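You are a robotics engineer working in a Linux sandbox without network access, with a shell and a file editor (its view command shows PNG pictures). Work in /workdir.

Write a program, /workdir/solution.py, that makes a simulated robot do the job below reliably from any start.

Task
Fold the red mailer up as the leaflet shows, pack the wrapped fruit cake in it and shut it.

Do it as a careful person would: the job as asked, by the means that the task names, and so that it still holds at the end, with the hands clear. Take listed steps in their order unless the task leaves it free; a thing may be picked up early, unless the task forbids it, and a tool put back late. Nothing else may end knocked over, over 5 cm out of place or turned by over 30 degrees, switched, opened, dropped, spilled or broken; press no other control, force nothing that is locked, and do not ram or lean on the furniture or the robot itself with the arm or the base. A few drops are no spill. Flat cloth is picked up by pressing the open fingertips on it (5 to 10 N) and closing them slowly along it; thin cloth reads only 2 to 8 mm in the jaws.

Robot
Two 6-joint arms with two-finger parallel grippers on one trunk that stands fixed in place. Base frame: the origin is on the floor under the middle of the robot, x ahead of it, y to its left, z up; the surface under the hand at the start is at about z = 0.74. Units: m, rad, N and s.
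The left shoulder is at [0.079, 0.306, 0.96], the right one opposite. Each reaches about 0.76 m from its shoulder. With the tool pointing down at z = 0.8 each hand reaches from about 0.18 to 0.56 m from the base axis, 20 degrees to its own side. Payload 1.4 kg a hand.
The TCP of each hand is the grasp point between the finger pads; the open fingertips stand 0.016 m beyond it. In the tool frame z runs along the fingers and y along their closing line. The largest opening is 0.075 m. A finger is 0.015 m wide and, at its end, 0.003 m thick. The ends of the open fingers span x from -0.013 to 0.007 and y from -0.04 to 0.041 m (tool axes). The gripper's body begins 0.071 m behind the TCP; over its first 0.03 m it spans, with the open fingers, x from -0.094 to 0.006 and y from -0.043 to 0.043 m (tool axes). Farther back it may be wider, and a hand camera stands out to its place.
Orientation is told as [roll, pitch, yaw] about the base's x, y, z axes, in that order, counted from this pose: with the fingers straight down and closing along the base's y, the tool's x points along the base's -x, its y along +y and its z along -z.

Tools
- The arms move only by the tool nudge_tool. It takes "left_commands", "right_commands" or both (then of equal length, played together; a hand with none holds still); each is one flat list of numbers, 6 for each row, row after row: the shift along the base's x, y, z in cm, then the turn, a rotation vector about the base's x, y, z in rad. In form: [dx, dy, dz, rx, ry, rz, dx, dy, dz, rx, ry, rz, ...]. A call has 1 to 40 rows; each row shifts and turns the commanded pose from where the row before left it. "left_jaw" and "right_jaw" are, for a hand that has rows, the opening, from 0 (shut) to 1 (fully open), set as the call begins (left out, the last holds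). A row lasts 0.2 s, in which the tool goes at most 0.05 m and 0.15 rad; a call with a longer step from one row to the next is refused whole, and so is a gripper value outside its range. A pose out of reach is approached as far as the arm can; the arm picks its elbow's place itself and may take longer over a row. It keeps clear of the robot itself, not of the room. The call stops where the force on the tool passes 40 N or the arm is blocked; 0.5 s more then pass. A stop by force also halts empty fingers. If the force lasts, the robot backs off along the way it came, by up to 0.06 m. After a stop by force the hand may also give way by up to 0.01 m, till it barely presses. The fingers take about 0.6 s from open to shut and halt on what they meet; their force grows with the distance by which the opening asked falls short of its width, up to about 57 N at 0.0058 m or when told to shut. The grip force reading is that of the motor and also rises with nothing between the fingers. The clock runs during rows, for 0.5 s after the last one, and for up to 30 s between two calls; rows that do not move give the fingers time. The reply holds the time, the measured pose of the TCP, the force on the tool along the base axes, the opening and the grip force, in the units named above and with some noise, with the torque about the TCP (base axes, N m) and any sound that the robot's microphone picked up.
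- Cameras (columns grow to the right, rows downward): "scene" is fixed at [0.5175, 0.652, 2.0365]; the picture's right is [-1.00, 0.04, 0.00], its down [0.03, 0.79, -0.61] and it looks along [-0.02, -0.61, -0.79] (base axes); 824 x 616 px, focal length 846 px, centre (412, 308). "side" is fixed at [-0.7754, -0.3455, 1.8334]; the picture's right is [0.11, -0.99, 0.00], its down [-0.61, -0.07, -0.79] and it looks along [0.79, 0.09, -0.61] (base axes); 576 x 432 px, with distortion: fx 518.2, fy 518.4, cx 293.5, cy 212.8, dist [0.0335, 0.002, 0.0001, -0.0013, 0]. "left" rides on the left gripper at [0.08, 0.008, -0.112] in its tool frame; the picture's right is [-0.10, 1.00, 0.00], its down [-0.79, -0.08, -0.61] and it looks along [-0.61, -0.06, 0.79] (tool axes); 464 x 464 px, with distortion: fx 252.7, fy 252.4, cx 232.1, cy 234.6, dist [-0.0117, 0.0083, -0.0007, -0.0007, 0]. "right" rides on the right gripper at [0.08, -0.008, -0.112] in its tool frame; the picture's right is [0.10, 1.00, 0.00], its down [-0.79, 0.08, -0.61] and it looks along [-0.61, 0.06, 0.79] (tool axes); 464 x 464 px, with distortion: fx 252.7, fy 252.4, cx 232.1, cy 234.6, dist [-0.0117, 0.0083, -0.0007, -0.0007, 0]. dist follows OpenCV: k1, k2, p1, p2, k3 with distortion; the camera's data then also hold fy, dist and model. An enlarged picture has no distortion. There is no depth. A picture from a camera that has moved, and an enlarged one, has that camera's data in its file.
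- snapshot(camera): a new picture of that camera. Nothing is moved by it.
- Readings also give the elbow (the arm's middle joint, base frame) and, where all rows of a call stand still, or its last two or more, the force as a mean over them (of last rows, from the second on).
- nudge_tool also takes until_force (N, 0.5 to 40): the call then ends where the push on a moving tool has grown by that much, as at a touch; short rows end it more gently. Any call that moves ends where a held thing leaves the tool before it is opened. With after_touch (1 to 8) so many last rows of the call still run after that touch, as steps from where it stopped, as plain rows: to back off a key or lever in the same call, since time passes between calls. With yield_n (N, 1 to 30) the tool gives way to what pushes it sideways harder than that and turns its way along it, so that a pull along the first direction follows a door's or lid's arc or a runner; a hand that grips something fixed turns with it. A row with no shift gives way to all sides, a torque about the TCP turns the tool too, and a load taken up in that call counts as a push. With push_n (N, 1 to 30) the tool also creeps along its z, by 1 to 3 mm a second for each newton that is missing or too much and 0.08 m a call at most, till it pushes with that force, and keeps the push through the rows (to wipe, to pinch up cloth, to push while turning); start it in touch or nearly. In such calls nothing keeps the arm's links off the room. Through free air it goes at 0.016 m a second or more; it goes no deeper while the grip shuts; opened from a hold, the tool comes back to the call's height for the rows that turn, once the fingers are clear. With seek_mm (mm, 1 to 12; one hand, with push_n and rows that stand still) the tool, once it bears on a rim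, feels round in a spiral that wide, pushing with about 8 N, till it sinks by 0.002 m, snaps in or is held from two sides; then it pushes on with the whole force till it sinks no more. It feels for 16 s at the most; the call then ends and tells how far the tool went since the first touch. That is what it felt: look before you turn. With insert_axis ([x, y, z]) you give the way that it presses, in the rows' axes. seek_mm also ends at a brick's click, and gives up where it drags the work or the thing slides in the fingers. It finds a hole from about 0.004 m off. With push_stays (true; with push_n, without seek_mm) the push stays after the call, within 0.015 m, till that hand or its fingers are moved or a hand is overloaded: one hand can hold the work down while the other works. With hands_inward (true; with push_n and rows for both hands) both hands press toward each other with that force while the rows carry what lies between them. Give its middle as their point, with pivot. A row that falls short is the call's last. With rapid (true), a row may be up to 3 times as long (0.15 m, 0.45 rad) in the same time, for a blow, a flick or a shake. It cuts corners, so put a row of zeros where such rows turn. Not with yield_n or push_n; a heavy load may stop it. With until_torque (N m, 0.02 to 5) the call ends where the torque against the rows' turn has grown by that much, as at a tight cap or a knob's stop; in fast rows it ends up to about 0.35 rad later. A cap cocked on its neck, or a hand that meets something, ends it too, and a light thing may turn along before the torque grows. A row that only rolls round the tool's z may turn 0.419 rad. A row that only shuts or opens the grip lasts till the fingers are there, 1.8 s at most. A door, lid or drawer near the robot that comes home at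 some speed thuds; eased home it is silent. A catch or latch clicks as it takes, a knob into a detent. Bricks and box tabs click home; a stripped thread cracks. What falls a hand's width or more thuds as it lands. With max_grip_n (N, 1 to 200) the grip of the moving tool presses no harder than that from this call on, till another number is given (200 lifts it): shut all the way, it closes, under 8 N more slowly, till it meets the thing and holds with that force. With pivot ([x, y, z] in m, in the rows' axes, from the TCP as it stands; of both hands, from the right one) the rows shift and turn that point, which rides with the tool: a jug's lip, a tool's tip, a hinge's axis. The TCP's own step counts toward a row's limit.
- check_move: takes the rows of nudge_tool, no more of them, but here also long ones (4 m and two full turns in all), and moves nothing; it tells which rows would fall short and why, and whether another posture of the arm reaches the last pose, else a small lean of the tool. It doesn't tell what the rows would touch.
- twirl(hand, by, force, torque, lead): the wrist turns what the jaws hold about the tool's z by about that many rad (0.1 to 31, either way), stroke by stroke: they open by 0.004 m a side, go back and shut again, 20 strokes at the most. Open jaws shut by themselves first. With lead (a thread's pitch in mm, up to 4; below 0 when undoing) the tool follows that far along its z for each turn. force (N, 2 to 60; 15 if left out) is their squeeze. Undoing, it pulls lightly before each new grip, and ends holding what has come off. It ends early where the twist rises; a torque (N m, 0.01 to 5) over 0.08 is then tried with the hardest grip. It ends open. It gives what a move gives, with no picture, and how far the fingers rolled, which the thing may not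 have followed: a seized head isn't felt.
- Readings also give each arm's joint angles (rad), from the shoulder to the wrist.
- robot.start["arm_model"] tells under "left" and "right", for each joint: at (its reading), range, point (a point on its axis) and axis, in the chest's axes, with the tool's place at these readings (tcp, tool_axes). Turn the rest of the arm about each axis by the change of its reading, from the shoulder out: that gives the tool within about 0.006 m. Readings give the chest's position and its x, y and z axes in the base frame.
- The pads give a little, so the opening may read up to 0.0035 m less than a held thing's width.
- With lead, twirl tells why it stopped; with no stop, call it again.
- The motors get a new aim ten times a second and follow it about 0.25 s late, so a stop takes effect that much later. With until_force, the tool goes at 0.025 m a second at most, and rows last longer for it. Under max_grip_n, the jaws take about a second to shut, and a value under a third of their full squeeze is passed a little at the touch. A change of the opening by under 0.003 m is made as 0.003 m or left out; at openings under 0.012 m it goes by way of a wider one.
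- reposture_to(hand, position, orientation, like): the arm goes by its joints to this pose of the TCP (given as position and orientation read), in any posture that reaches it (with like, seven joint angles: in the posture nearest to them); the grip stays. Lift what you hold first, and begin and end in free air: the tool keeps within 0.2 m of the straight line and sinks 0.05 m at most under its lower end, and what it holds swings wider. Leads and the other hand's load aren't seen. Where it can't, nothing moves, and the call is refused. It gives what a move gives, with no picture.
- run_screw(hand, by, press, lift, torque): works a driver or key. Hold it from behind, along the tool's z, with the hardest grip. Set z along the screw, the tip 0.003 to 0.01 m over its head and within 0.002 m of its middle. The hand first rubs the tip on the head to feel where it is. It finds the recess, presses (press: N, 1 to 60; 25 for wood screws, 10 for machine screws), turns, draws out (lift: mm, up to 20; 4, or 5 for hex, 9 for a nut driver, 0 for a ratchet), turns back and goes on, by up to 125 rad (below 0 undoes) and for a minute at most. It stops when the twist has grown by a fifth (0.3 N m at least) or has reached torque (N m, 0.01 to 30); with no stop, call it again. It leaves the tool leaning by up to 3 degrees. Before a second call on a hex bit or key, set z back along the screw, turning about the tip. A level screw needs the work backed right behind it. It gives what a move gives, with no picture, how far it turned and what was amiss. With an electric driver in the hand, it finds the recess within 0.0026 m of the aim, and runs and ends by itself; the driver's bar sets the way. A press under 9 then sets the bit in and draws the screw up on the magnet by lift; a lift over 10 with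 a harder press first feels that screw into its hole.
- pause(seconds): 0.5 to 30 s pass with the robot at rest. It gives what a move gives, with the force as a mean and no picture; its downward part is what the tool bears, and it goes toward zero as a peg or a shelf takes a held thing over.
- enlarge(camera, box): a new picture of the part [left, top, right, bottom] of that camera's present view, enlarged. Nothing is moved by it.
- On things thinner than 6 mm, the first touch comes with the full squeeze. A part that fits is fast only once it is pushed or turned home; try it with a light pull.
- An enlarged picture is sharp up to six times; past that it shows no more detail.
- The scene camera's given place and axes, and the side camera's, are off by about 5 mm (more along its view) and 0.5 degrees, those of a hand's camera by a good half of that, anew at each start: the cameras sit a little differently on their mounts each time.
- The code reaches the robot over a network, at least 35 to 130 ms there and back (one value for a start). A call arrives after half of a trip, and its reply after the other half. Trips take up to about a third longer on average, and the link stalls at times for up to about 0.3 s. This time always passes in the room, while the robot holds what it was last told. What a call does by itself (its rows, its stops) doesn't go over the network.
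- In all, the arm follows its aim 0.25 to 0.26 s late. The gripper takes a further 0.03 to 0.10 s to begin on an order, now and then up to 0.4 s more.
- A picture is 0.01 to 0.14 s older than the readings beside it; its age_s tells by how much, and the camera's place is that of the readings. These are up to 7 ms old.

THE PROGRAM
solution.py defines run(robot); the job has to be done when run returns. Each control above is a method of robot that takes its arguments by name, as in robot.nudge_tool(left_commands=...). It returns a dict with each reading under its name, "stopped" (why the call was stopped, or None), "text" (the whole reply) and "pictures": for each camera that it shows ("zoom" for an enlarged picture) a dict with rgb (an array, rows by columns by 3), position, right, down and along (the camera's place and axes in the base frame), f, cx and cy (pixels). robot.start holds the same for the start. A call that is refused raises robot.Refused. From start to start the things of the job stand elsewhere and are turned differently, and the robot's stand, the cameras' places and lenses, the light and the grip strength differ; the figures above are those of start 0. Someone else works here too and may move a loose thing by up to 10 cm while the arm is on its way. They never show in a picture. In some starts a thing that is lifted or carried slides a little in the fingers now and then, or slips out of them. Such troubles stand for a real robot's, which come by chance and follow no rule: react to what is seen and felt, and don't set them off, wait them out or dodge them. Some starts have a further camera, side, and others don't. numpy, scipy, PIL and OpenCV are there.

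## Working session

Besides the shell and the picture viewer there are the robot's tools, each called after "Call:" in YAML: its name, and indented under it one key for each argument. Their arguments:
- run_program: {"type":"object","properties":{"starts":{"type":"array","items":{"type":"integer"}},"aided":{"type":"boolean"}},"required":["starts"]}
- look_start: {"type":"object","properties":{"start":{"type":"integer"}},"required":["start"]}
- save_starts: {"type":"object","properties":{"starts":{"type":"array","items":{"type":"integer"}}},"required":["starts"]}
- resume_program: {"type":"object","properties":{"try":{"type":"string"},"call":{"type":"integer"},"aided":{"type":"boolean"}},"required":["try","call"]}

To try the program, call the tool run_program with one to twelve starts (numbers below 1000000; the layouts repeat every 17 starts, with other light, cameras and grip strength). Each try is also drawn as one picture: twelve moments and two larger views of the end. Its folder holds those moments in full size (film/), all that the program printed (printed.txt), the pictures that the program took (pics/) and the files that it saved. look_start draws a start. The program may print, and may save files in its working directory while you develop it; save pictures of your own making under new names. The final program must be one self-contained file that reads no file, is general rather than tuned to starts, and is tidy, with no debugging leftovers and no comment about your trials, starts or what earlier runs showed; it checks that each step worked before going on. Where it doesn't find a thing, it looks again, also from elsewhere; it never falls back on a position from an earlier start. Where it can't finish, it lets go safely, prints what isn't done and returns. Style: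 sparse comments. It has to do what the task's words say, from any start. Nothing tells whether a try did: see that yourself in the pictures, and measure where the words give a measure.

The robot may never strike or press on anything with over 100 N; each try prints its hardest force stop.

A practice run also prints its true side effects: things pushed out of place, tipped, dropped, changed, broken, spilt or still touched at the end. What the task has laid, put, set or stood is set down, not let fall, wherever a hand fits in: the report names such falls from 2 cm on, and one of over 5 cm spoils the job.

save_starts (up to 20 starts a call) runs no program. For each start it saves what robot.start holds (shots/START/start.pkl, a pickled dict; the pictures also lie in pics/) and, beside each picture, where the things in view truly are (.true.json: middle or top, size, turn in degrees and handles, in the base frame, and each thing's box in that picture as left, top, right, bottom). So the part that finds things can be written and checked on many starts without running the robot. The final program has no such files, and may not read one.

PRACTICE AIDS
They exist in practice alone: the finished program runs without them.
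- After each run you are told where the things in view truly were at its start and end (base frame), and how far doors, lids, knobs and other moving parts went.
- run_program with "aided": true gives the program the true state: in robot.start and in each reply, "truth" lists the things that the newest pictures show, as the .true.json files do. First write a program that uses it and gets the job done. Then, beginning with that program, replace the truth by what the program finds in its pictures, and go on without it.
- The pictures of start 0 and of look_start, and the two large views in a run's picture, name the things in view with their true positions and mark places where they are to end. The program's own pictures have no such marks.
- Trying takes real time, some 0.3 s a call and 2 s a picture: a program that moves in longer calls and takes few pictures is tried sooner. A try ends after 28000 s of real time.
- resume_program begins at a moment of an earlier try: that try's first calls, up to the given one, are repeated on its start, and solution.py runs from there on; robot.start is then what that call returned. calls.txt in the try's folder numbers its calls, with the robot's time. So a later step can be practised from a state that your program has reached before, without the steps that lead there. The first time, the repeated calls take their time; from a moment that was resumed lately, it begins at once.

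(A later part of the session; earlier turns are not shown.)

View /workdir/runs/097_start113/film.png

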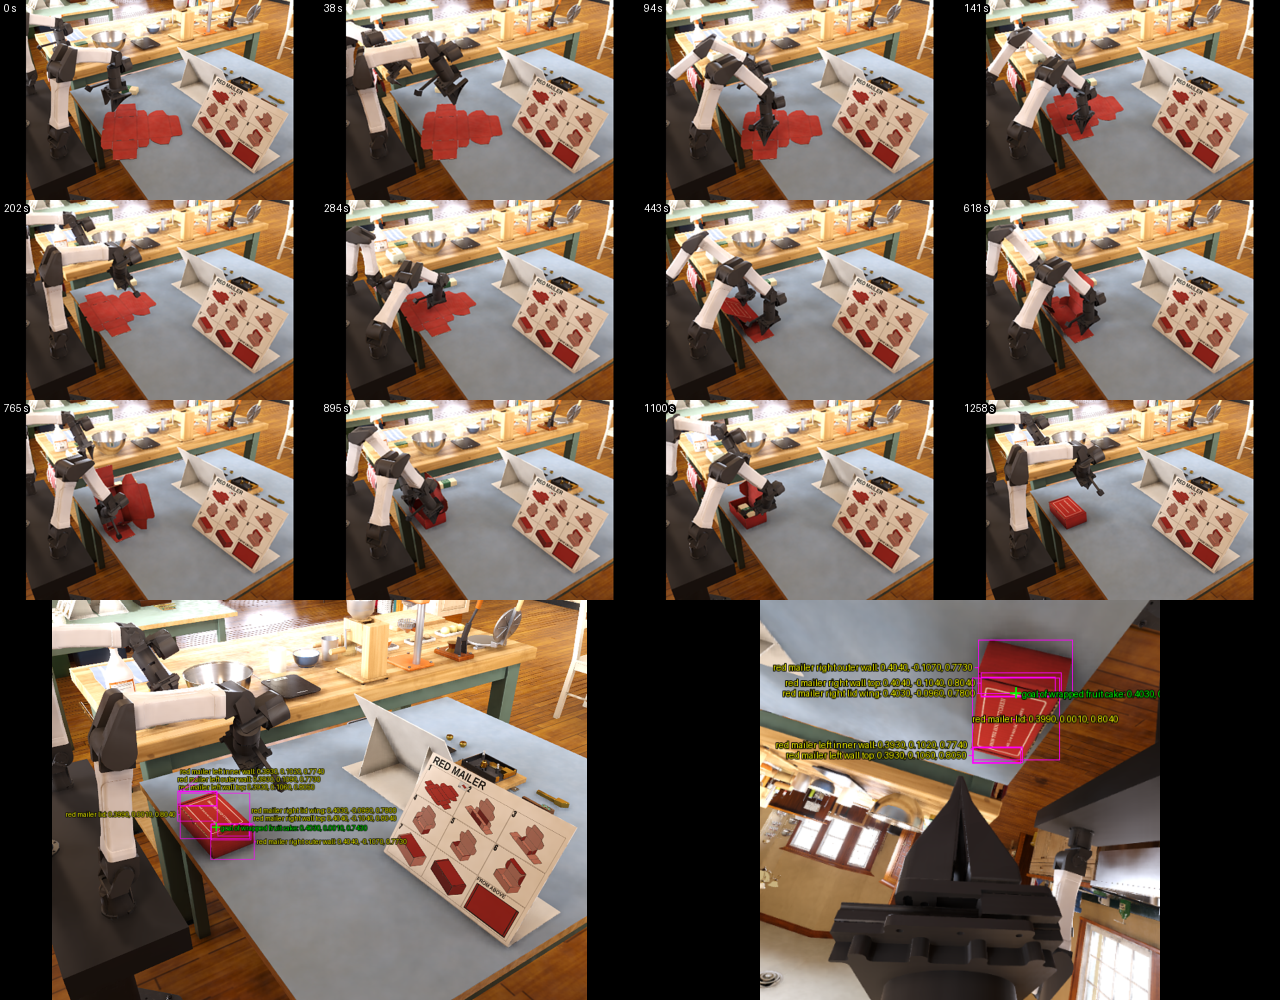

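Call:
run_program:
  starts: [114,115,116,117,118,119]

```text
start 114: the program ran to its end; ended at 1311 s after 699 calls; force stops 0; side effects: none; picture: runs/098_start114/film.png
truly, at the start (base frame, m): red mailer middle [0.383, 0.039, 0.741], turned -141.0 degrees; wrapped fruit cake middle [0.694, 0.007, 0.759], turned -96.0 degrees; red mailer inside top [0.386, 0.036, 0.743], turned -141.0 degrees; leaflet middle [0.316, -0.529, 0.873], turned -118.0 degrees; red mailer front wall middle [0.325, 0.112, 0.741], turned to 0.0 degrees (shut 90.0, open 0.0); red mailer left front ear middle [0.429, 0.194, 0.741], turned to -0.0 degrees (shut 90.0, open 0.0); red mailer left outer wall middle [0.493, 0.127, 0.741], turned to 0.0 degrees (shut 90.0, open 0.0); red mailer left wall top middle [0.52, 0.148, 0.741], turned to 0.0 degrees (shut 90.0, open 0.0); red mailer right front ear middle [0.223, 0.028, 0.741], turned to -0.0 degrees (shut 90.0, open 0.0); red mailer left inner wall middle [0.547, 0.17, 0.741], turned to 0.0 degrees (shut 90.0, open 0.0); red mailer left back ear middle [0.544, 0.05, 0.741], turned to 0.0 degrees (shut 90.0, open 0.0); red mailer back wall middle [0.441, -0.034, 0.741], turned to -0.0 degrees (shut 90.0, open 0.0); red mailer right outer wall middle [0.274, -0.048, 0.741], turned to 0.0 degrees (shut 90.0, open 0.0); red mailer right wall top middle [0.247, -0.07, 0.741], turned to 0.0 degrees (shut 90.0, open 0.0); red mailer right inner wall middle [0.22, -0.091, 0.741], turned to 0.0 degrees (shut 90.0, open 0.0); red mailer right back ear middle [0.337, -0.115, 0.741], turned to 0.0 degrees (shut 90.0, open 0.0)
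truly, at the end (base frame, m): red mailer middle [0.439, 0.05, 0.741], turned -83.0 degrees; wrapped fruit cake middle [0.44, 0.046, 0.762], turned 97.0 degrees; red mailer inside top [0.443, 0.051, 0.743], turned -83.0 degrees; red mailer left wall top middle [0.426, 0.155, 0.804], turned to 92.1 degrees (shut 90.0, open 0.0); red mailer right wall top middle [0.451, -0.054, 0.804], turned to 92.0 degrees (shut 90.0, open 0.0); red mailer left outer wall middle [0.426, 0.158, 0.773], turned to 89.6 degrees (shut 90.0, open 0.0); red mailer left lid wing middle [0.428, 0.147, 0.779], turned to 89.3 degrees (shut 90.0, open 0.0); red mailer right lid wing middle [0.45, -0.046, 0.779], turned to 89.0 degrees (shut 90.0, open 0.0); red mailer right outer wall middle [0.451, -0.057, 0.773], turned to 89.6 degrees (shut 90.0, open 0.0); red mailer left inner wall middle [0.427, 0.151, 0.773], turned to 87.3 degrees (shut 90.0, open 0.0); red mailer left back ear middle [0.46, 0.159, 0.771], turned to 89.6 degrees (shut 90.0, open 0.0); red mailer right inner wall middle [0.45, -0.05, 0.773], turned to 87.3 degrees (shut 90.0, open 0.0); red mailer right back ear middle [0.484, -0.05, 0.771], turned to 89.6 degrees (shut 90.0, open 0.0); red mailer left front ear middle [0.392, 0.151, 0.772], turned to 89.5 degrees (shut 90.0, open 0.0); red mailer right front ear middle [0.417, -0.058, 0.772], turned to 89.5 degrees (shut 90.0, open 0.0); red mailer lid middle [0.439, 0.051, 0.802], turned to 91.3 degrees (shut 90.0, open 0.0)
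truly, parts that move: red mailer front wall turns from 90 (shut) to 0 (open) degrees: 0 at the start, 0 to 138.7 on the way, 89.4 at the end; red mailer left front ear turns from 90 (shut) to 0 (open) degrees: -0 at the start, -8.1 to 147.5 on the way, 89.5 at the end; red mailer left outer wall turns from 90 (shut) to 0 (open) degrees: 0 at the start, -0.3 to 90.4 on the way, 89.6 at the end; red mailer left wall top turns from 90 (shut) to 0 (open) degrees: 0 at the start, -0.3 to 99.3 on the way, 92.1 at the end; red mailer right front ear turns from 90 (shut) to 0 (open) degrees: -0 at the start, -8.1 to 156.5 on the way, 89.5 at the end; red mailer left inner wall turns from 90 (shut) to 0 (open) degrees: 0 at the start, 0 to 103.2 on the way, 87.3 at the end; red mailer left back ear turns from 90 (shut) to 0 (open) degrees: 0 at the start, -34.3 to 147.3 on the way, 89.6 at the end; red mailer back wall turns from 90 (shut) to 0 (open) degrees: -0 at the start, -0 to 149.6 on the way, 90.9 at the end
The cake is packed and the mailer is shut.

start 115: the program ran to its end; ended at 1238 s after 661 calls; force stops 0; side effects: none; picture: runs/098_start115/film.png
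truly, at the start (base frame, m): red mailer middle [0.45, -0.054, 0.741], turned -165.0 degrees; wrapped fruit cake middle [0.561, 0.253, 0.759], turned -61.0 degrees; red mailer inside top [0.451, -0.057, 0.743], turned -165.0 degrees; leaflet middle [0.385, -0.599, 0.873], turned -144.0 degrees; red mailer right lid wing middle [0.383, -0.264, 0.741], turned to 0.0 degrees (shut 90.0, open 0.0); red mailer right back ear middle [0.347, -0.177, 0.741], turned to 0.0 degrees (shut 90.0, open 0.0); red mailer tuck flap middle [0.522, -0.316, 0.741], turned to -0.0 degrees (shut 90.0, open 0.0); red mailer lid middle [0.499, -0.232, 0.741], turned to -0.0 degrees (shut 90.0, open 0.0); red mailer right inner wall middle [0.248, -0.109, 0.741], turned to 0.0 degrees (shut 90.0, open 0.0); red mailer right wall top middle [0.281, -0.1, 0.741], turned to 0.0 degrees (shut 90.0, open 0.0); red mailer right outer wall middle [0.315, -0.09, 0.741], turned to 0.0 degrees (shut 90.0, open 0.0)
truly, at the end (base frame, m): red mailer middle [0.395, -0.016, 0.741], turned -97.0 degrees; wrapped fruit cake middle [0.396, -0.01, 0.762], turned -97.0 degrees; red mailer inside top [0.399, -0.017, 0.743], turned -97.0 degrees; red mailer right wall top middle [0.383, -0.121, 0.804], turned to 93.4 degrees (shut 90.0, open 0.0); red mailer left wall top middle [0.408, 0.088, 0.805], turned to 86.5 degrees (shut 90.0, open 0.0); red mailer right lid wing middle [0.385, -0.112, 0.779], turned to 92.2 degrees (shut 90.0, open 0.0); red mailer right outer wall middle [0.383, -0.124, 0.773], turned to 89.6 degrees (shut 90.0, open 0.0); red mailer left lid wing middle [0.407, 0.08, 0.779], turned to 89.0 degrees (shut 90.0, open 0.0); red mailer right back ear middle [0.417, -0.125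, 0.771], turned to 89.6 degrees (shut 90.0, open 0.0); red mailer left outer wall middle [0.408, 0.091, 0.773], turned to 89.6 degrees (shut 90.0, open 0.0); red mailer right inner wall middle [0.384, -0.117, 0.773], turned to 85.9 degrees (shut 90.0, open 0.0); red mailer left inner wall middle [0.407, 0.084, 0.774], turned to 92.9 degrees (shut 90.0, open 0.0); red mailer left back ear middle [0.441, 0.084, 0.771], turned to 89.6 degrees (shut 90.0, open 0.0); red mailer right front ear middle [0.349, -0.117, 0.772], turned to 89.5 degrees (shut 90.0, open 0.0); red mailer left front ear middle [0.374, 0.092, 0.772], turned to 89.5 degrees (shut 90.0, open 0.0); red mailer lid middle [0.396, -0.016, 0.803], turned to 90.8 degrees (shut 90.0, open 0.0)
truly, parts that move: red mailer right lid wing turns from 90 (shut) to 0 (open) degrees: 0 at the start, 0 to 155.6 on the way, 92.2 at the end; red mailer right back ear turns from 90 (shut) to 0 (open) degrees: 0 at the start, -32.6 to 150.9 on the way, 89.6 at the end; red mailer tuck flap turns from 90 (shut) to 0 (open) degrees: -0 at the start, -0 to 110.4 on the way, 88.8 at the end; red mailer lid turns from 90 (shut) to 0 (open) degrees: -0 at the start, -27.9 to 90.8 on the way, 90.8 at the end; red mailer right inner wall turns from 90 (shut) to 0 (open) degrees: 0 at the start, 0 to 107.3 on the way, 85.9 at the end; red mailer right wall top turns from 90 (shut) to 0 (open) degrees: 0 at the start, -0.6 to 98.4 on the way, 93.4 at the end; red mailer right outer wall turns from 90 (shut) to 0 (open) degrees: 0 at the start, -0.4 to 90.4 on the way, 89.6 at the end; red mailer back wall turns from 90 (shut) to 0 (open) degrees: -0 at the start, -0.1 to 149.1 on the way, 90.8 at the end
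The cake is packed and the mailer is shut.

start 116: the program ran to its end; ended at 1274 s after 676 calls; force stops 0; side effects: none; picture: runs/098_start116/film.png
truly, at the start (base frame, m): red mailer middle [0.388, -0.013, 0.741], turned -112.0 degrees; wrapped fruit cake middle [0.745, 0.204, 0.759], turned -23.0 degrees; red mailer inside top [0.391, -0.015, 0.743], turned -112.0 degrees; red mailer right outer wall middle [0.334, -0.143, 0.741], turned to 0.0 degrees (shut 90.0, open 0.0); red mailer left front ear middle [0.353, 0.144, 0.741], turned to -0.0 degrees (shut 90.0, open 0.0); red mailer right front ear middle [0.252, -0.101, 0.741], turned to -0.0 degrees (shut 90.0, open 0.0); red mailer right wall top middle [0.321, -0.175, 0.741], turned to 0.0 degrees (shut 90.0, open 0.0); red mailer front wall middle [0.302, 0.022, 0.741], turned to 0.0 degrees (shut 90.0, open 0.0); red mailer right inner wall middle [0.308, -0.207, 0.741], turned to 0.0 degrees (shut 90.0, open 0.0); red mailer right back ear middle [0.422, -0.171, 0.741], turned to 0.0 degrees (shut 90.0, open 0.0); red mailer left wall top middle [0.454, 0.149, 0.741], turned to 0.0 degrees (shut 90.0, open 0.0); red mailer left inner wall middle [0.467, 0.18, 0.741], turned to 0.0 degrees (shut 90.0, open 0.0); red mailer left outer wall middle [0.441, 0.116, 0.741], turned to 0.0 degrees (shut 90.0, open 0.0); red mailer back wall middle [0.474, -0.049, 0.741], turned to -0.0 degrees (shut 90.0, open 0.0); red mailer right lid wing middle [0.513, -0.195, 0.741], turned to 0.0 degrees (shut 90.0, open 0.0); red mailer left back ear middle [0.523, 0.074, 0.741], turned to 0.0 degrees (shut 90.0, open 0.0)
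truly, at the end (base frame, m): red mailer middle [0.455, 0.069, 0.741], turned -90.0 degrees; wrapped fruit cake middle [0.459, 0.066, 0.762], turned -90.0 degrees; red mailer inside top [0.459, 0.069, 0.743], turned -90.0 degrees; red mailer left wall top middle [0.455, 0.174, 0.804], turned to 90.7 degrees (shut 90.0, open 0.0); red mailer right wall top middle [0.456, -0.036, 0.804], turned to 92.9 degrees (shut 90.0, open 0.0); red mailer left outer wall middle [0.455, 0.177, 0.773], turned to 89.6 degrees (shut 90.0, open 0.0); red mailer left lid wing middle [0.455, 0.165, 0.779], turned to 90.8 degrees (shut 90.0, open 0.0); red mailer right outer wall middle [0.456, -0.04, 0.773], turned to 89.6 degrees (shut 90.0, open 0.0); red mailer right lid wing middle [0.456, -0.028, 0.779], turned to 90.8 degrees (shut 90.0, open 0.0); red mailer left inner wall middle [0.455, 0.17, 0.773], turned to 88.7 degrees (shut 90.0, open 0.0); red mailer left back ear middle [0.488, 0.174, 0.771], turned to 89.6 degrees (shut 90.0, open 0.0); red mailer right inner wall middle [0.456, -0.033, 0.773], turned to 86.4 degrees (shut 90.0, open 0.0); red mailer left front ear middle [0.42, 0.174, 0.772], turned to 89.5 degrees (shut 90.0, open 0.0); red mailer right back ear middle [0.489, -0.036, 0.771], turned to 89.6 degrees (shut 90.0, open 0.0); red mailer right front ear middle [0.421, -0.037, 0.772], turned to 89.5 degrees (shut 90.0, open 0.0); red mailer lid middle [0.455, 0.069, 0.802], turned to 91.1 degrees (shut 90.0, open 0.0)
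truly, parts that move: red mailer right outer wall turns from 90 (shut) to 0 (open) degrees: 0 at the start, -0.2 to 90.4 on the way, 89.6 at the end; red mailer left front ear turns from 90 (shut) to 0 (open) degrees: -0 at the start, -18 to 149.1 on the way, 89.5 at the end; red mailer right front ear turns from 90 (shut) to 0 (open) degrees: -0 at the start, -18 to 156.1 on the way, 89.5 at the end; red mailer right wall top turns from 90 (shut) to 0 (open) degrees: 0 at the start, -0.6 to 99 on the way, 92.9 at the end; red mailer front wall turns from 90 (shut) to 0 (open) degrees: 0 at the start, 0 to 142.9 on the way, 89.3 at the end; red mailer right inner wall turns from 90 (shut) to 0 (open) degrees: 0 at the start, 0 to 110.6 on the way, 86.4 at the end; red mailer right back ear turns from 90 (shut) to 0 (open) degrees: 0 at the start, -31.3 to 159.4 on the way, 89.6 at the end; red mailer left wall top turns from 90 (shut) to 0 (open) degrees: 0 at the start, -0.1 to 99.3 on the way, 90.7 at the end
The cake is packed and the mailer is shut.

start 117: the program ran to its end; ended at 1273 s after 684 calls; force stops 0; side effects: none; picture: runs/098_start117/film.png
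truly, at the start (base frame, m): red mailer middle [0.429, -0.088, 0.741], turned -134.0 degrees; wrapped fruit cake middle [0.598, 0.229, 0.759], turned 130.0 degrees; red mailer inside top [0.432, -0.091, 0.743], turned -134.0 degrees; red mailer right front ear middle [0.271, -0.119, 0.741], turned to -0.0 degrees (shut 90.0, open 0.0); red mailer right outer wall middle [0.331, -0.188, 0.741], turned to 0.0 degrees (shut 90.0, open 0.0); red mailer right wall top middle [0.307, -0.213, 0.741], turned to 0.0 degrees (shut 90.0, open 0.0); red mailer front wall middle [0.362, -0.023, 0.741], turned to 0.0 degrees (shut 90.0, open 0.0); red mailer right inner wall middle [0.283, -0.238, 0.741], turned to 0.0 degrees (shut 90.0, open 0.0); red mailer right back ear middle [0.402, -0.247, 0.741], turned to 0.0 degrees (shut 90.0, open 0.0); red mailer back wall middle [0.495, -0.153, 0.741], turned to -0.0 degrees (shut 90.0, open 0.0); red mailer left front ear middle [0.455, 0.071, 0.741], turned to -0.0 degrees (shut 90.0, open 0.0); red mailer right lid wing middle [0.478, -0.304, 0.741], turned to 0.0 degrees (shut 90.0, open 0.0); red mailer left outer wall middle [0.526, 0.012, 0.741], turned to 0.0 degrees (shut 90.0, open 0.0); red mailer lid middle [0.561, -0.217, 0.741], turned to -0.0 degrees (shut 90.0, open 0.0); red mailer left back ear middle [0.587, -0.057, 0.741], turned to 0.0 degrees (shut 90.0, open 0.0); red mailer left wall top middle [0.551, 0.037, 0.741], turned to 0.0 degrees (shut 90.0, open 0.0)
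truly, at the end (base frame, m): red mailer middle [0.392, 0.023, 0.741], turned -93.0 degrees; wrapped fruit cake middle [0.397, 0.026, 0.762], turned 87.0 degrees; red mailer inside top [0.396, 0.023, 0.743], turned -93.0 degrees; red mailer right wall top middle [0.387, -0.082, 0.804], turned to 93.2 degrees (shut 90.0, open 0.0); red mailer left wall top middle [0.397, 0.128, 0.805], turned to 89.7 degrees (shut 90.0, open 0.0); red mailer right outer wall middle [0.387, -0.085, 0.773], turned to 89.6 degrees (shut 90.0, open 0.0); red mailer right lid wing middle [0.388, -0.073, 0.779], turned to 92.0 degrees (shut 90.0, open 0.0); red mailer left lid wing middle [0.397, 0.12, 0.779], turned to 89.0 degrees (shut 90.0, open 0.0); red mailer left outer wall middle [0.397, 0.132, 0.773], turned to 89.6 degrees (shut 90.0, open 0.0); red mailer right back ear middle [0.42, -0.083, 0.771], turned to 89.6 degrees (shut 90.0, open 0.0); red mailer right inner wall middle [0.387, -0.078, 0.773], turned to 86.2 degrees (shut 90.0, open 0.0); red mailer left back ear middle [0.431, 0.127, 0.771], turned to 89.6 degrees (shut 90.0, open 0.0); red mailer left inner wall middle [0.397, 0.125, 0.774], turned to 89.6 degrees (shut 90.0, open 0.0); red mailer left front ear middle [0.363, 0.13, 0.772], turned to 89.5 degrees (shut 90.0, open 0.0); red mailer lid middle [0.393, 0.023, 0.802], turned to 91.1 degrees (shut 90.0, open 0.0); red mailer back wall middle [0.453, 0.02, 0.773], turned to 91.0 degrees (shut 90.0, open 0.0)
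truly, parts that move: red mailer right front ear turns from 90 (shut) to 0 (open) degrees: -0 at the start, -9 to 155.6 on the way, 89.5 at the end; red mailer right outer wall turns from 90 (shut) to 0 (open) degrees: 0 at the start, -0.4 to 90.4 on the way, 89.6 at the end; red mailer right wall top turns from 90 (shut) to 0 (open) degrees: 0 at the start, -0.6 to 98.2 on the way, 93.2 at the end; red mailer front wall turns from 90 (shut) to 0 (open) degrees: 0 at the start, 0 to 139.2 on the way, 89.4 at the end; red mailer right inner wall turns from 90 (shut) to 0 (open) degrees: 0 at the start, 0 to 102.5 on the way, 86.2 at the end; red mailer right back ear turns from 90 (shut) to 0 (open) degrees: 0 at the start, -34.2 to 152.3 on the way, 89.6 at the end; red mailer back wall turns from 90 (shut) to 0 (open) degrees: -0 at the start, -0.1 to 149.5 on the way, 91 at the end; red mailer left front ear turns from 90 (shut) to 0 (open) degrees: -0 at the start, -9 to 149.3 on the way, 89.5 at the end
The cake is packed and the mailer is shut.

start 118: the program ran to its end; ended at 1200 s after 642 calls; force stops 0; side effects: none; picture: runs/098_start118/film.png
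truly, at the start (base frame, m): red mailer middle [0.302, -0.111, 0.741], turned -125.0 degrees; wrapped fruit cake middle [0.535, 0.04, 0.759], turned -85.0 degrees; red mailer inside top [0.306, -0.113, 0.743], turned -125.0 degrees; red mailer right back ear middle [0.301, -0.272, 0.741], turned to 0.0 degrees (shut 90.0, open 0.0); red mailer right outer wall middle [0.222, -0.225, 0.741], turned to 0.0 degrees (shut 90.0, open 0.0); red mailer right lid wing middle [0.385, -0.316, 0.741], turned to 0.0 degrees (shut 90.0, open 0.0); red mailer right wall top middle [0.202, -0.254, 0.741], turned to 0.0 degrees (shut 90.0, open 0.0); red mailer back wall middle [0.378, -0.164, 0.741], turned to -0.0 degrees (shut 90.0, open 0.0); red mailer right inner wall middle [0.182, -0.282, 0.741], turned to 0.0 degrees (shut 90.0, open 0.0); red mailer lid middle [0.453, -0.217, 0.741], turned to -0.0 degrees (shut 90.0, open 0.0); red mailer right front ear middle [0.151, -0.166, 0.741], turned to -0.0 degrees (shut 90.0, open 0.0); red mailer front wall middle [0.226, -0.057, 0.741], turned to 0.0 degrees (shut 90.0, open 0.0); red mailer tuck flap middle [0.525, -0.268, 0.741], turned to -0.0 degrees (shut 90.0, open 0.0); red mailer left back ear middle [0.454, -0.055, 0.741], turned to 0.0 degrees (shut 90.0, open 0.0); red mailer left lid wing middle [0.523, -0.119, 0.741], turned to 0.0 degrees (shut 90.0, open 0.0); red mailer left outer wall middle [0.383, 0.004, 0.741], turned to 0.0 degrees (shut 90.0, open 0.0)
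truly, at the end (base frame, m): red mailer middle [0.399, -0.01, 0.741], turned -98.0 degrees; wrapped fruit cake middle [0.4, -0.006, 0.762], turned -98.0 degrees; red mailer inside top [0.403, -0.011, 0.743], turned -98.0 degrees; red mailer right wall top middle [0.385, -0.115, 0.804], turned to 93.1 degrees (shut 90.0, open 0.0); red mailer left wall top middle [0.413, 0.094, 0.805], turned to 89.7 degrees (shut 90.0, open 0.0); red mailer right lid wing middle [0.386, -0.106, 0.78], turned to 91.4 degrees (shut 90.0, open 0.0); red mailer right outer wall middle [0.384, -0.118, 0.773], turned to 89.6 degrees (shut 90.0, open 0.0); red mailer left lid wing middle [0.412, 0.086, 0.78], turned to 89.0 degrees (shut 90.0, open 0.0); red mailer left outer wall middle [0.413, 0.097, 0.773], turned to 89.6 degrees (shut 90.0, open 0.0); red mailer right back ear middle [0.418, -0.119, 0.771], turned to 89.6 degrees (shut 90.0, open 0.0); red mailer right inner wall middle [0.385, -0.111, 0.773], turned to 86.2 degrees (shut 90.0, open 0.0); red mailer left inner wall middle [0.412, 0.09, 0.774], turned to 89.6 degrees (shut 90.0, open 0.0); red mailer left back ear middle [0.446, 0.09, 0.771], turned to 89.6 degrees (shut 90.0, open 0.0); red mailer right front ear middle [0.351, -0.11, 0.772], turned to 89.5 degrees (shut 90.0, open 0.0); red mailer left front ear middle [0.379, 0.098, 0.772], turned to 89.5 degrees (shut 90.0, open 0.0); red mailer lid middle [0.399, -0.01, 0.803], turned to 90.6 degrees (shut 90.0, open 0.0)
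truly, parts that move: red mailer right back ear turns from 90 (shut) to 0 (open) degrees: 0 at the start, -31.3 to 150.4 on the way, 89.6 at the end; red mailer right outer wall turns from 90 (shut) to 0 (open) degrees: 0 at the start, -0.3 to 90.4 on the way, 89.6 at the end; red mailer right lid wing turns from 90 (shut) to 0 (open) degrees: 0 at the start, -0.5 to 154.4 on the way, 91.4 at the end; red mailer right wall top turns from 90 (shut) to 0 (open) degrees: 0 at the start, -0.6 to 99 on the way, 93.1 at the end; red mailer back wall turns from 90 (shut) to 0 (open) degrees: -0 at the start, -0.1 to 148.8 on the way, 90.8 at the end; red mailer right inner wall turns from 90 (shut) to 0 (open) degrees: 0 at the start, 0 to 110.3 on the way, 86.2 at the end; red mailer lid turns from 90 (shut) to 0 (open) degrees: -0 at the start, -28.4 to 90.6 on the way, 90.6 at the end; red mailer right front ear turns from 90 (shut) to 0 (open) degrees: -0 at the start, -12.2 to 156.9 on the way, 89.5 at the end
The cake is packed and the mailer is shut.

start 119: the program ran to its end; ended at 1250 s after 665 calls; force stops 0; side effects: none; picture: runs/098_start119/film.png
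truly, at the start (base frame, m): red mailer middle [0.43, -0.214, 0.741], turned -108.0 degrees; wrapped fruit cake middle [0.595, 0.074, 0.759], turned 165.0 degrees; red mailer inside top [0.434, -0.215, 0.743], turned -108.0 degrees; red mailer right front ear middle [0.302, -0.311, 0.741], turned to -0.0 degrees (shut 90.0, open 0.0); red mailer right outer wall middle [0.387, -0.347, 0.741], turned to 0.0 degrees (shut 90.0, open 0.0); red mailer front wall middle [0.342, -0.185, 0.741], turned to 0.0 degrees (shut 90.0, open 0.0); red mailer right wall top middle [0.376, -0.38, 0.741], turned to 0.0 degrees (shut 90.0, open 0.0); red mailer right inner wall middle [0.365, -0.413, 0.741], turned to 0.0 degrees (shut 90.0, open 0.0); red mailer right back ear middle [0.476, -0.368, 0.741], turned to 0.0 degrees (shut 90.0, open 0.0); red mailer back wall middle [0.519, -0.243, 0.741], turned to -0.0 degrees (shut 90.0, open 0.0); red mailer left front ear middle [0.384, -0.06, 0.741], turned to -0.0 degrees (shut 90.0, open 0.0); red mailer left outer wall middle [0.474, -0.081, 0.741], turned to 0.0 degrees (shut 90.0, open 0.0); red mailer right lid wing middle [0.569, -0.386, 0.741], turned to 0.0 degrees (shut 90.0, open 0.0); red mailer lid middle [0.606, -0.271, 0.741], turned to -0.0 degrees (shut 90.0, open 0.0); red mailer left wall top middle [0.485, -0.048, 0.741], turned to 0.0 degrees (shut 90.0, open 0.0); red mailer left back ear middle [0.559, -0.117, 0.741], turned to 0.0 degrees (shut 90.0, open 0.0)
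truly, at the end (base frame, m): red mailer middle [0.397, -0.068, 0.741], turned -91.0 degrees; wrapped fruit cake middle [0.4, -0.06, 0.762], turned 89.0 degrees; red mailer inside top [0.401, -0.068, 0.743], turned -91.0 degrees; red mailer right wall top middle [0.394, -0.173, 0.804], turned to 91.9 degrees (shut 90.0, open 0.0); red mailer left wall top middle [0.399, 0.038, 0.805], turned to 86.3 degrees (shut 90.0, open 0.0); red mailer right lid wing middle [0.395, -0.163, 0.779], turned to 93.1 degrees (shut 90.0, open 0.0); red mailer right outer wall middle [0.394, -0.176, 0.773], turned to 89.6 degrees (shut 90.0, open 0.0); red mailer right back ear middle [0.428, -0.173, 0.771], turned to 89.6 degrees (shut 90.0, open 0.0); red mailer right inner wall middle [0.394, -0.169, 0.773], turned to 87.4 degrees (shut 90.0, open 0.0); red mailer left lid wing middle [0.399, 0.03, 0.779], turned to 89.0 degrees (shut 90.0, open 0.0); red mailer left outer wall middle [0.399, 0.041, 0.773], turned to 89.6 degrees (shut 90.0, open 0.0); red mailer left inner wall middle [0.399, 0.034, 0.774], turned to 93.0 degrees (shut 90.0, open 0.0); red mailer left back ear middle [0.433, 0.037, 0.771], turned to 89.6 degrees (shut 90.0, open 0.0); red mailer right front ear middle [0.36, -0.172, 0.772], turned to 89.5 degrees (shut 90.0, open 0.0); red mailer left front ear middle [0.365, 0.038, 0.772], turned to 89.5 degrees (shut 90.0, open 0.0); red mailer lid middle [0.397, -0.068, 0.803], turned to 90.7 degrees (shut 90.0, open 0.0)
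truly, parts that move: red mailer right front ear turns from 90 (shut) to 0 (open) degrees: -0 at the start, -16.9 to 158.1 on the way, 89.5 at the end; red mailer right outer wall turns from 90 (shut) to 0 (open) degrees: 0 at the start, -0.4 to 90.4 on the way, 89.6 at the end; red mailer front wall turns from 90 (shut) to 0 (open) degrees: 0 at the start, 0 to 142.5 on the way, 89.4 at the end; red mailer right wall top turns from 90 (shut) to 0 (open) degrees: 0 at the start, -0.7 to 99 on the way, 91.9 at the end; red mailer right inner wall turns from 90 (shut) to 0 (open) degrees: 0 at the start, 0 to 110.3 on the way, 87.4 at the end; red mailer right back ear turns from 90 (shut) to 0 (open) degrees: 0 at the start, -32.8 to 150.3 on the way, 89.6 at the end; red mailer back wall turns from 90 (shut) to 0 (open) degrees: -0 at the start, -0 to 149.2 on the way, 91 at the end; red mailer left front ear turns from 90 (shut) to 0 (open) degrees: -0 at the start, -16.9 to 149.9 on the way, 89.5 at the end
The cake is packed and the mailer is shut.
```

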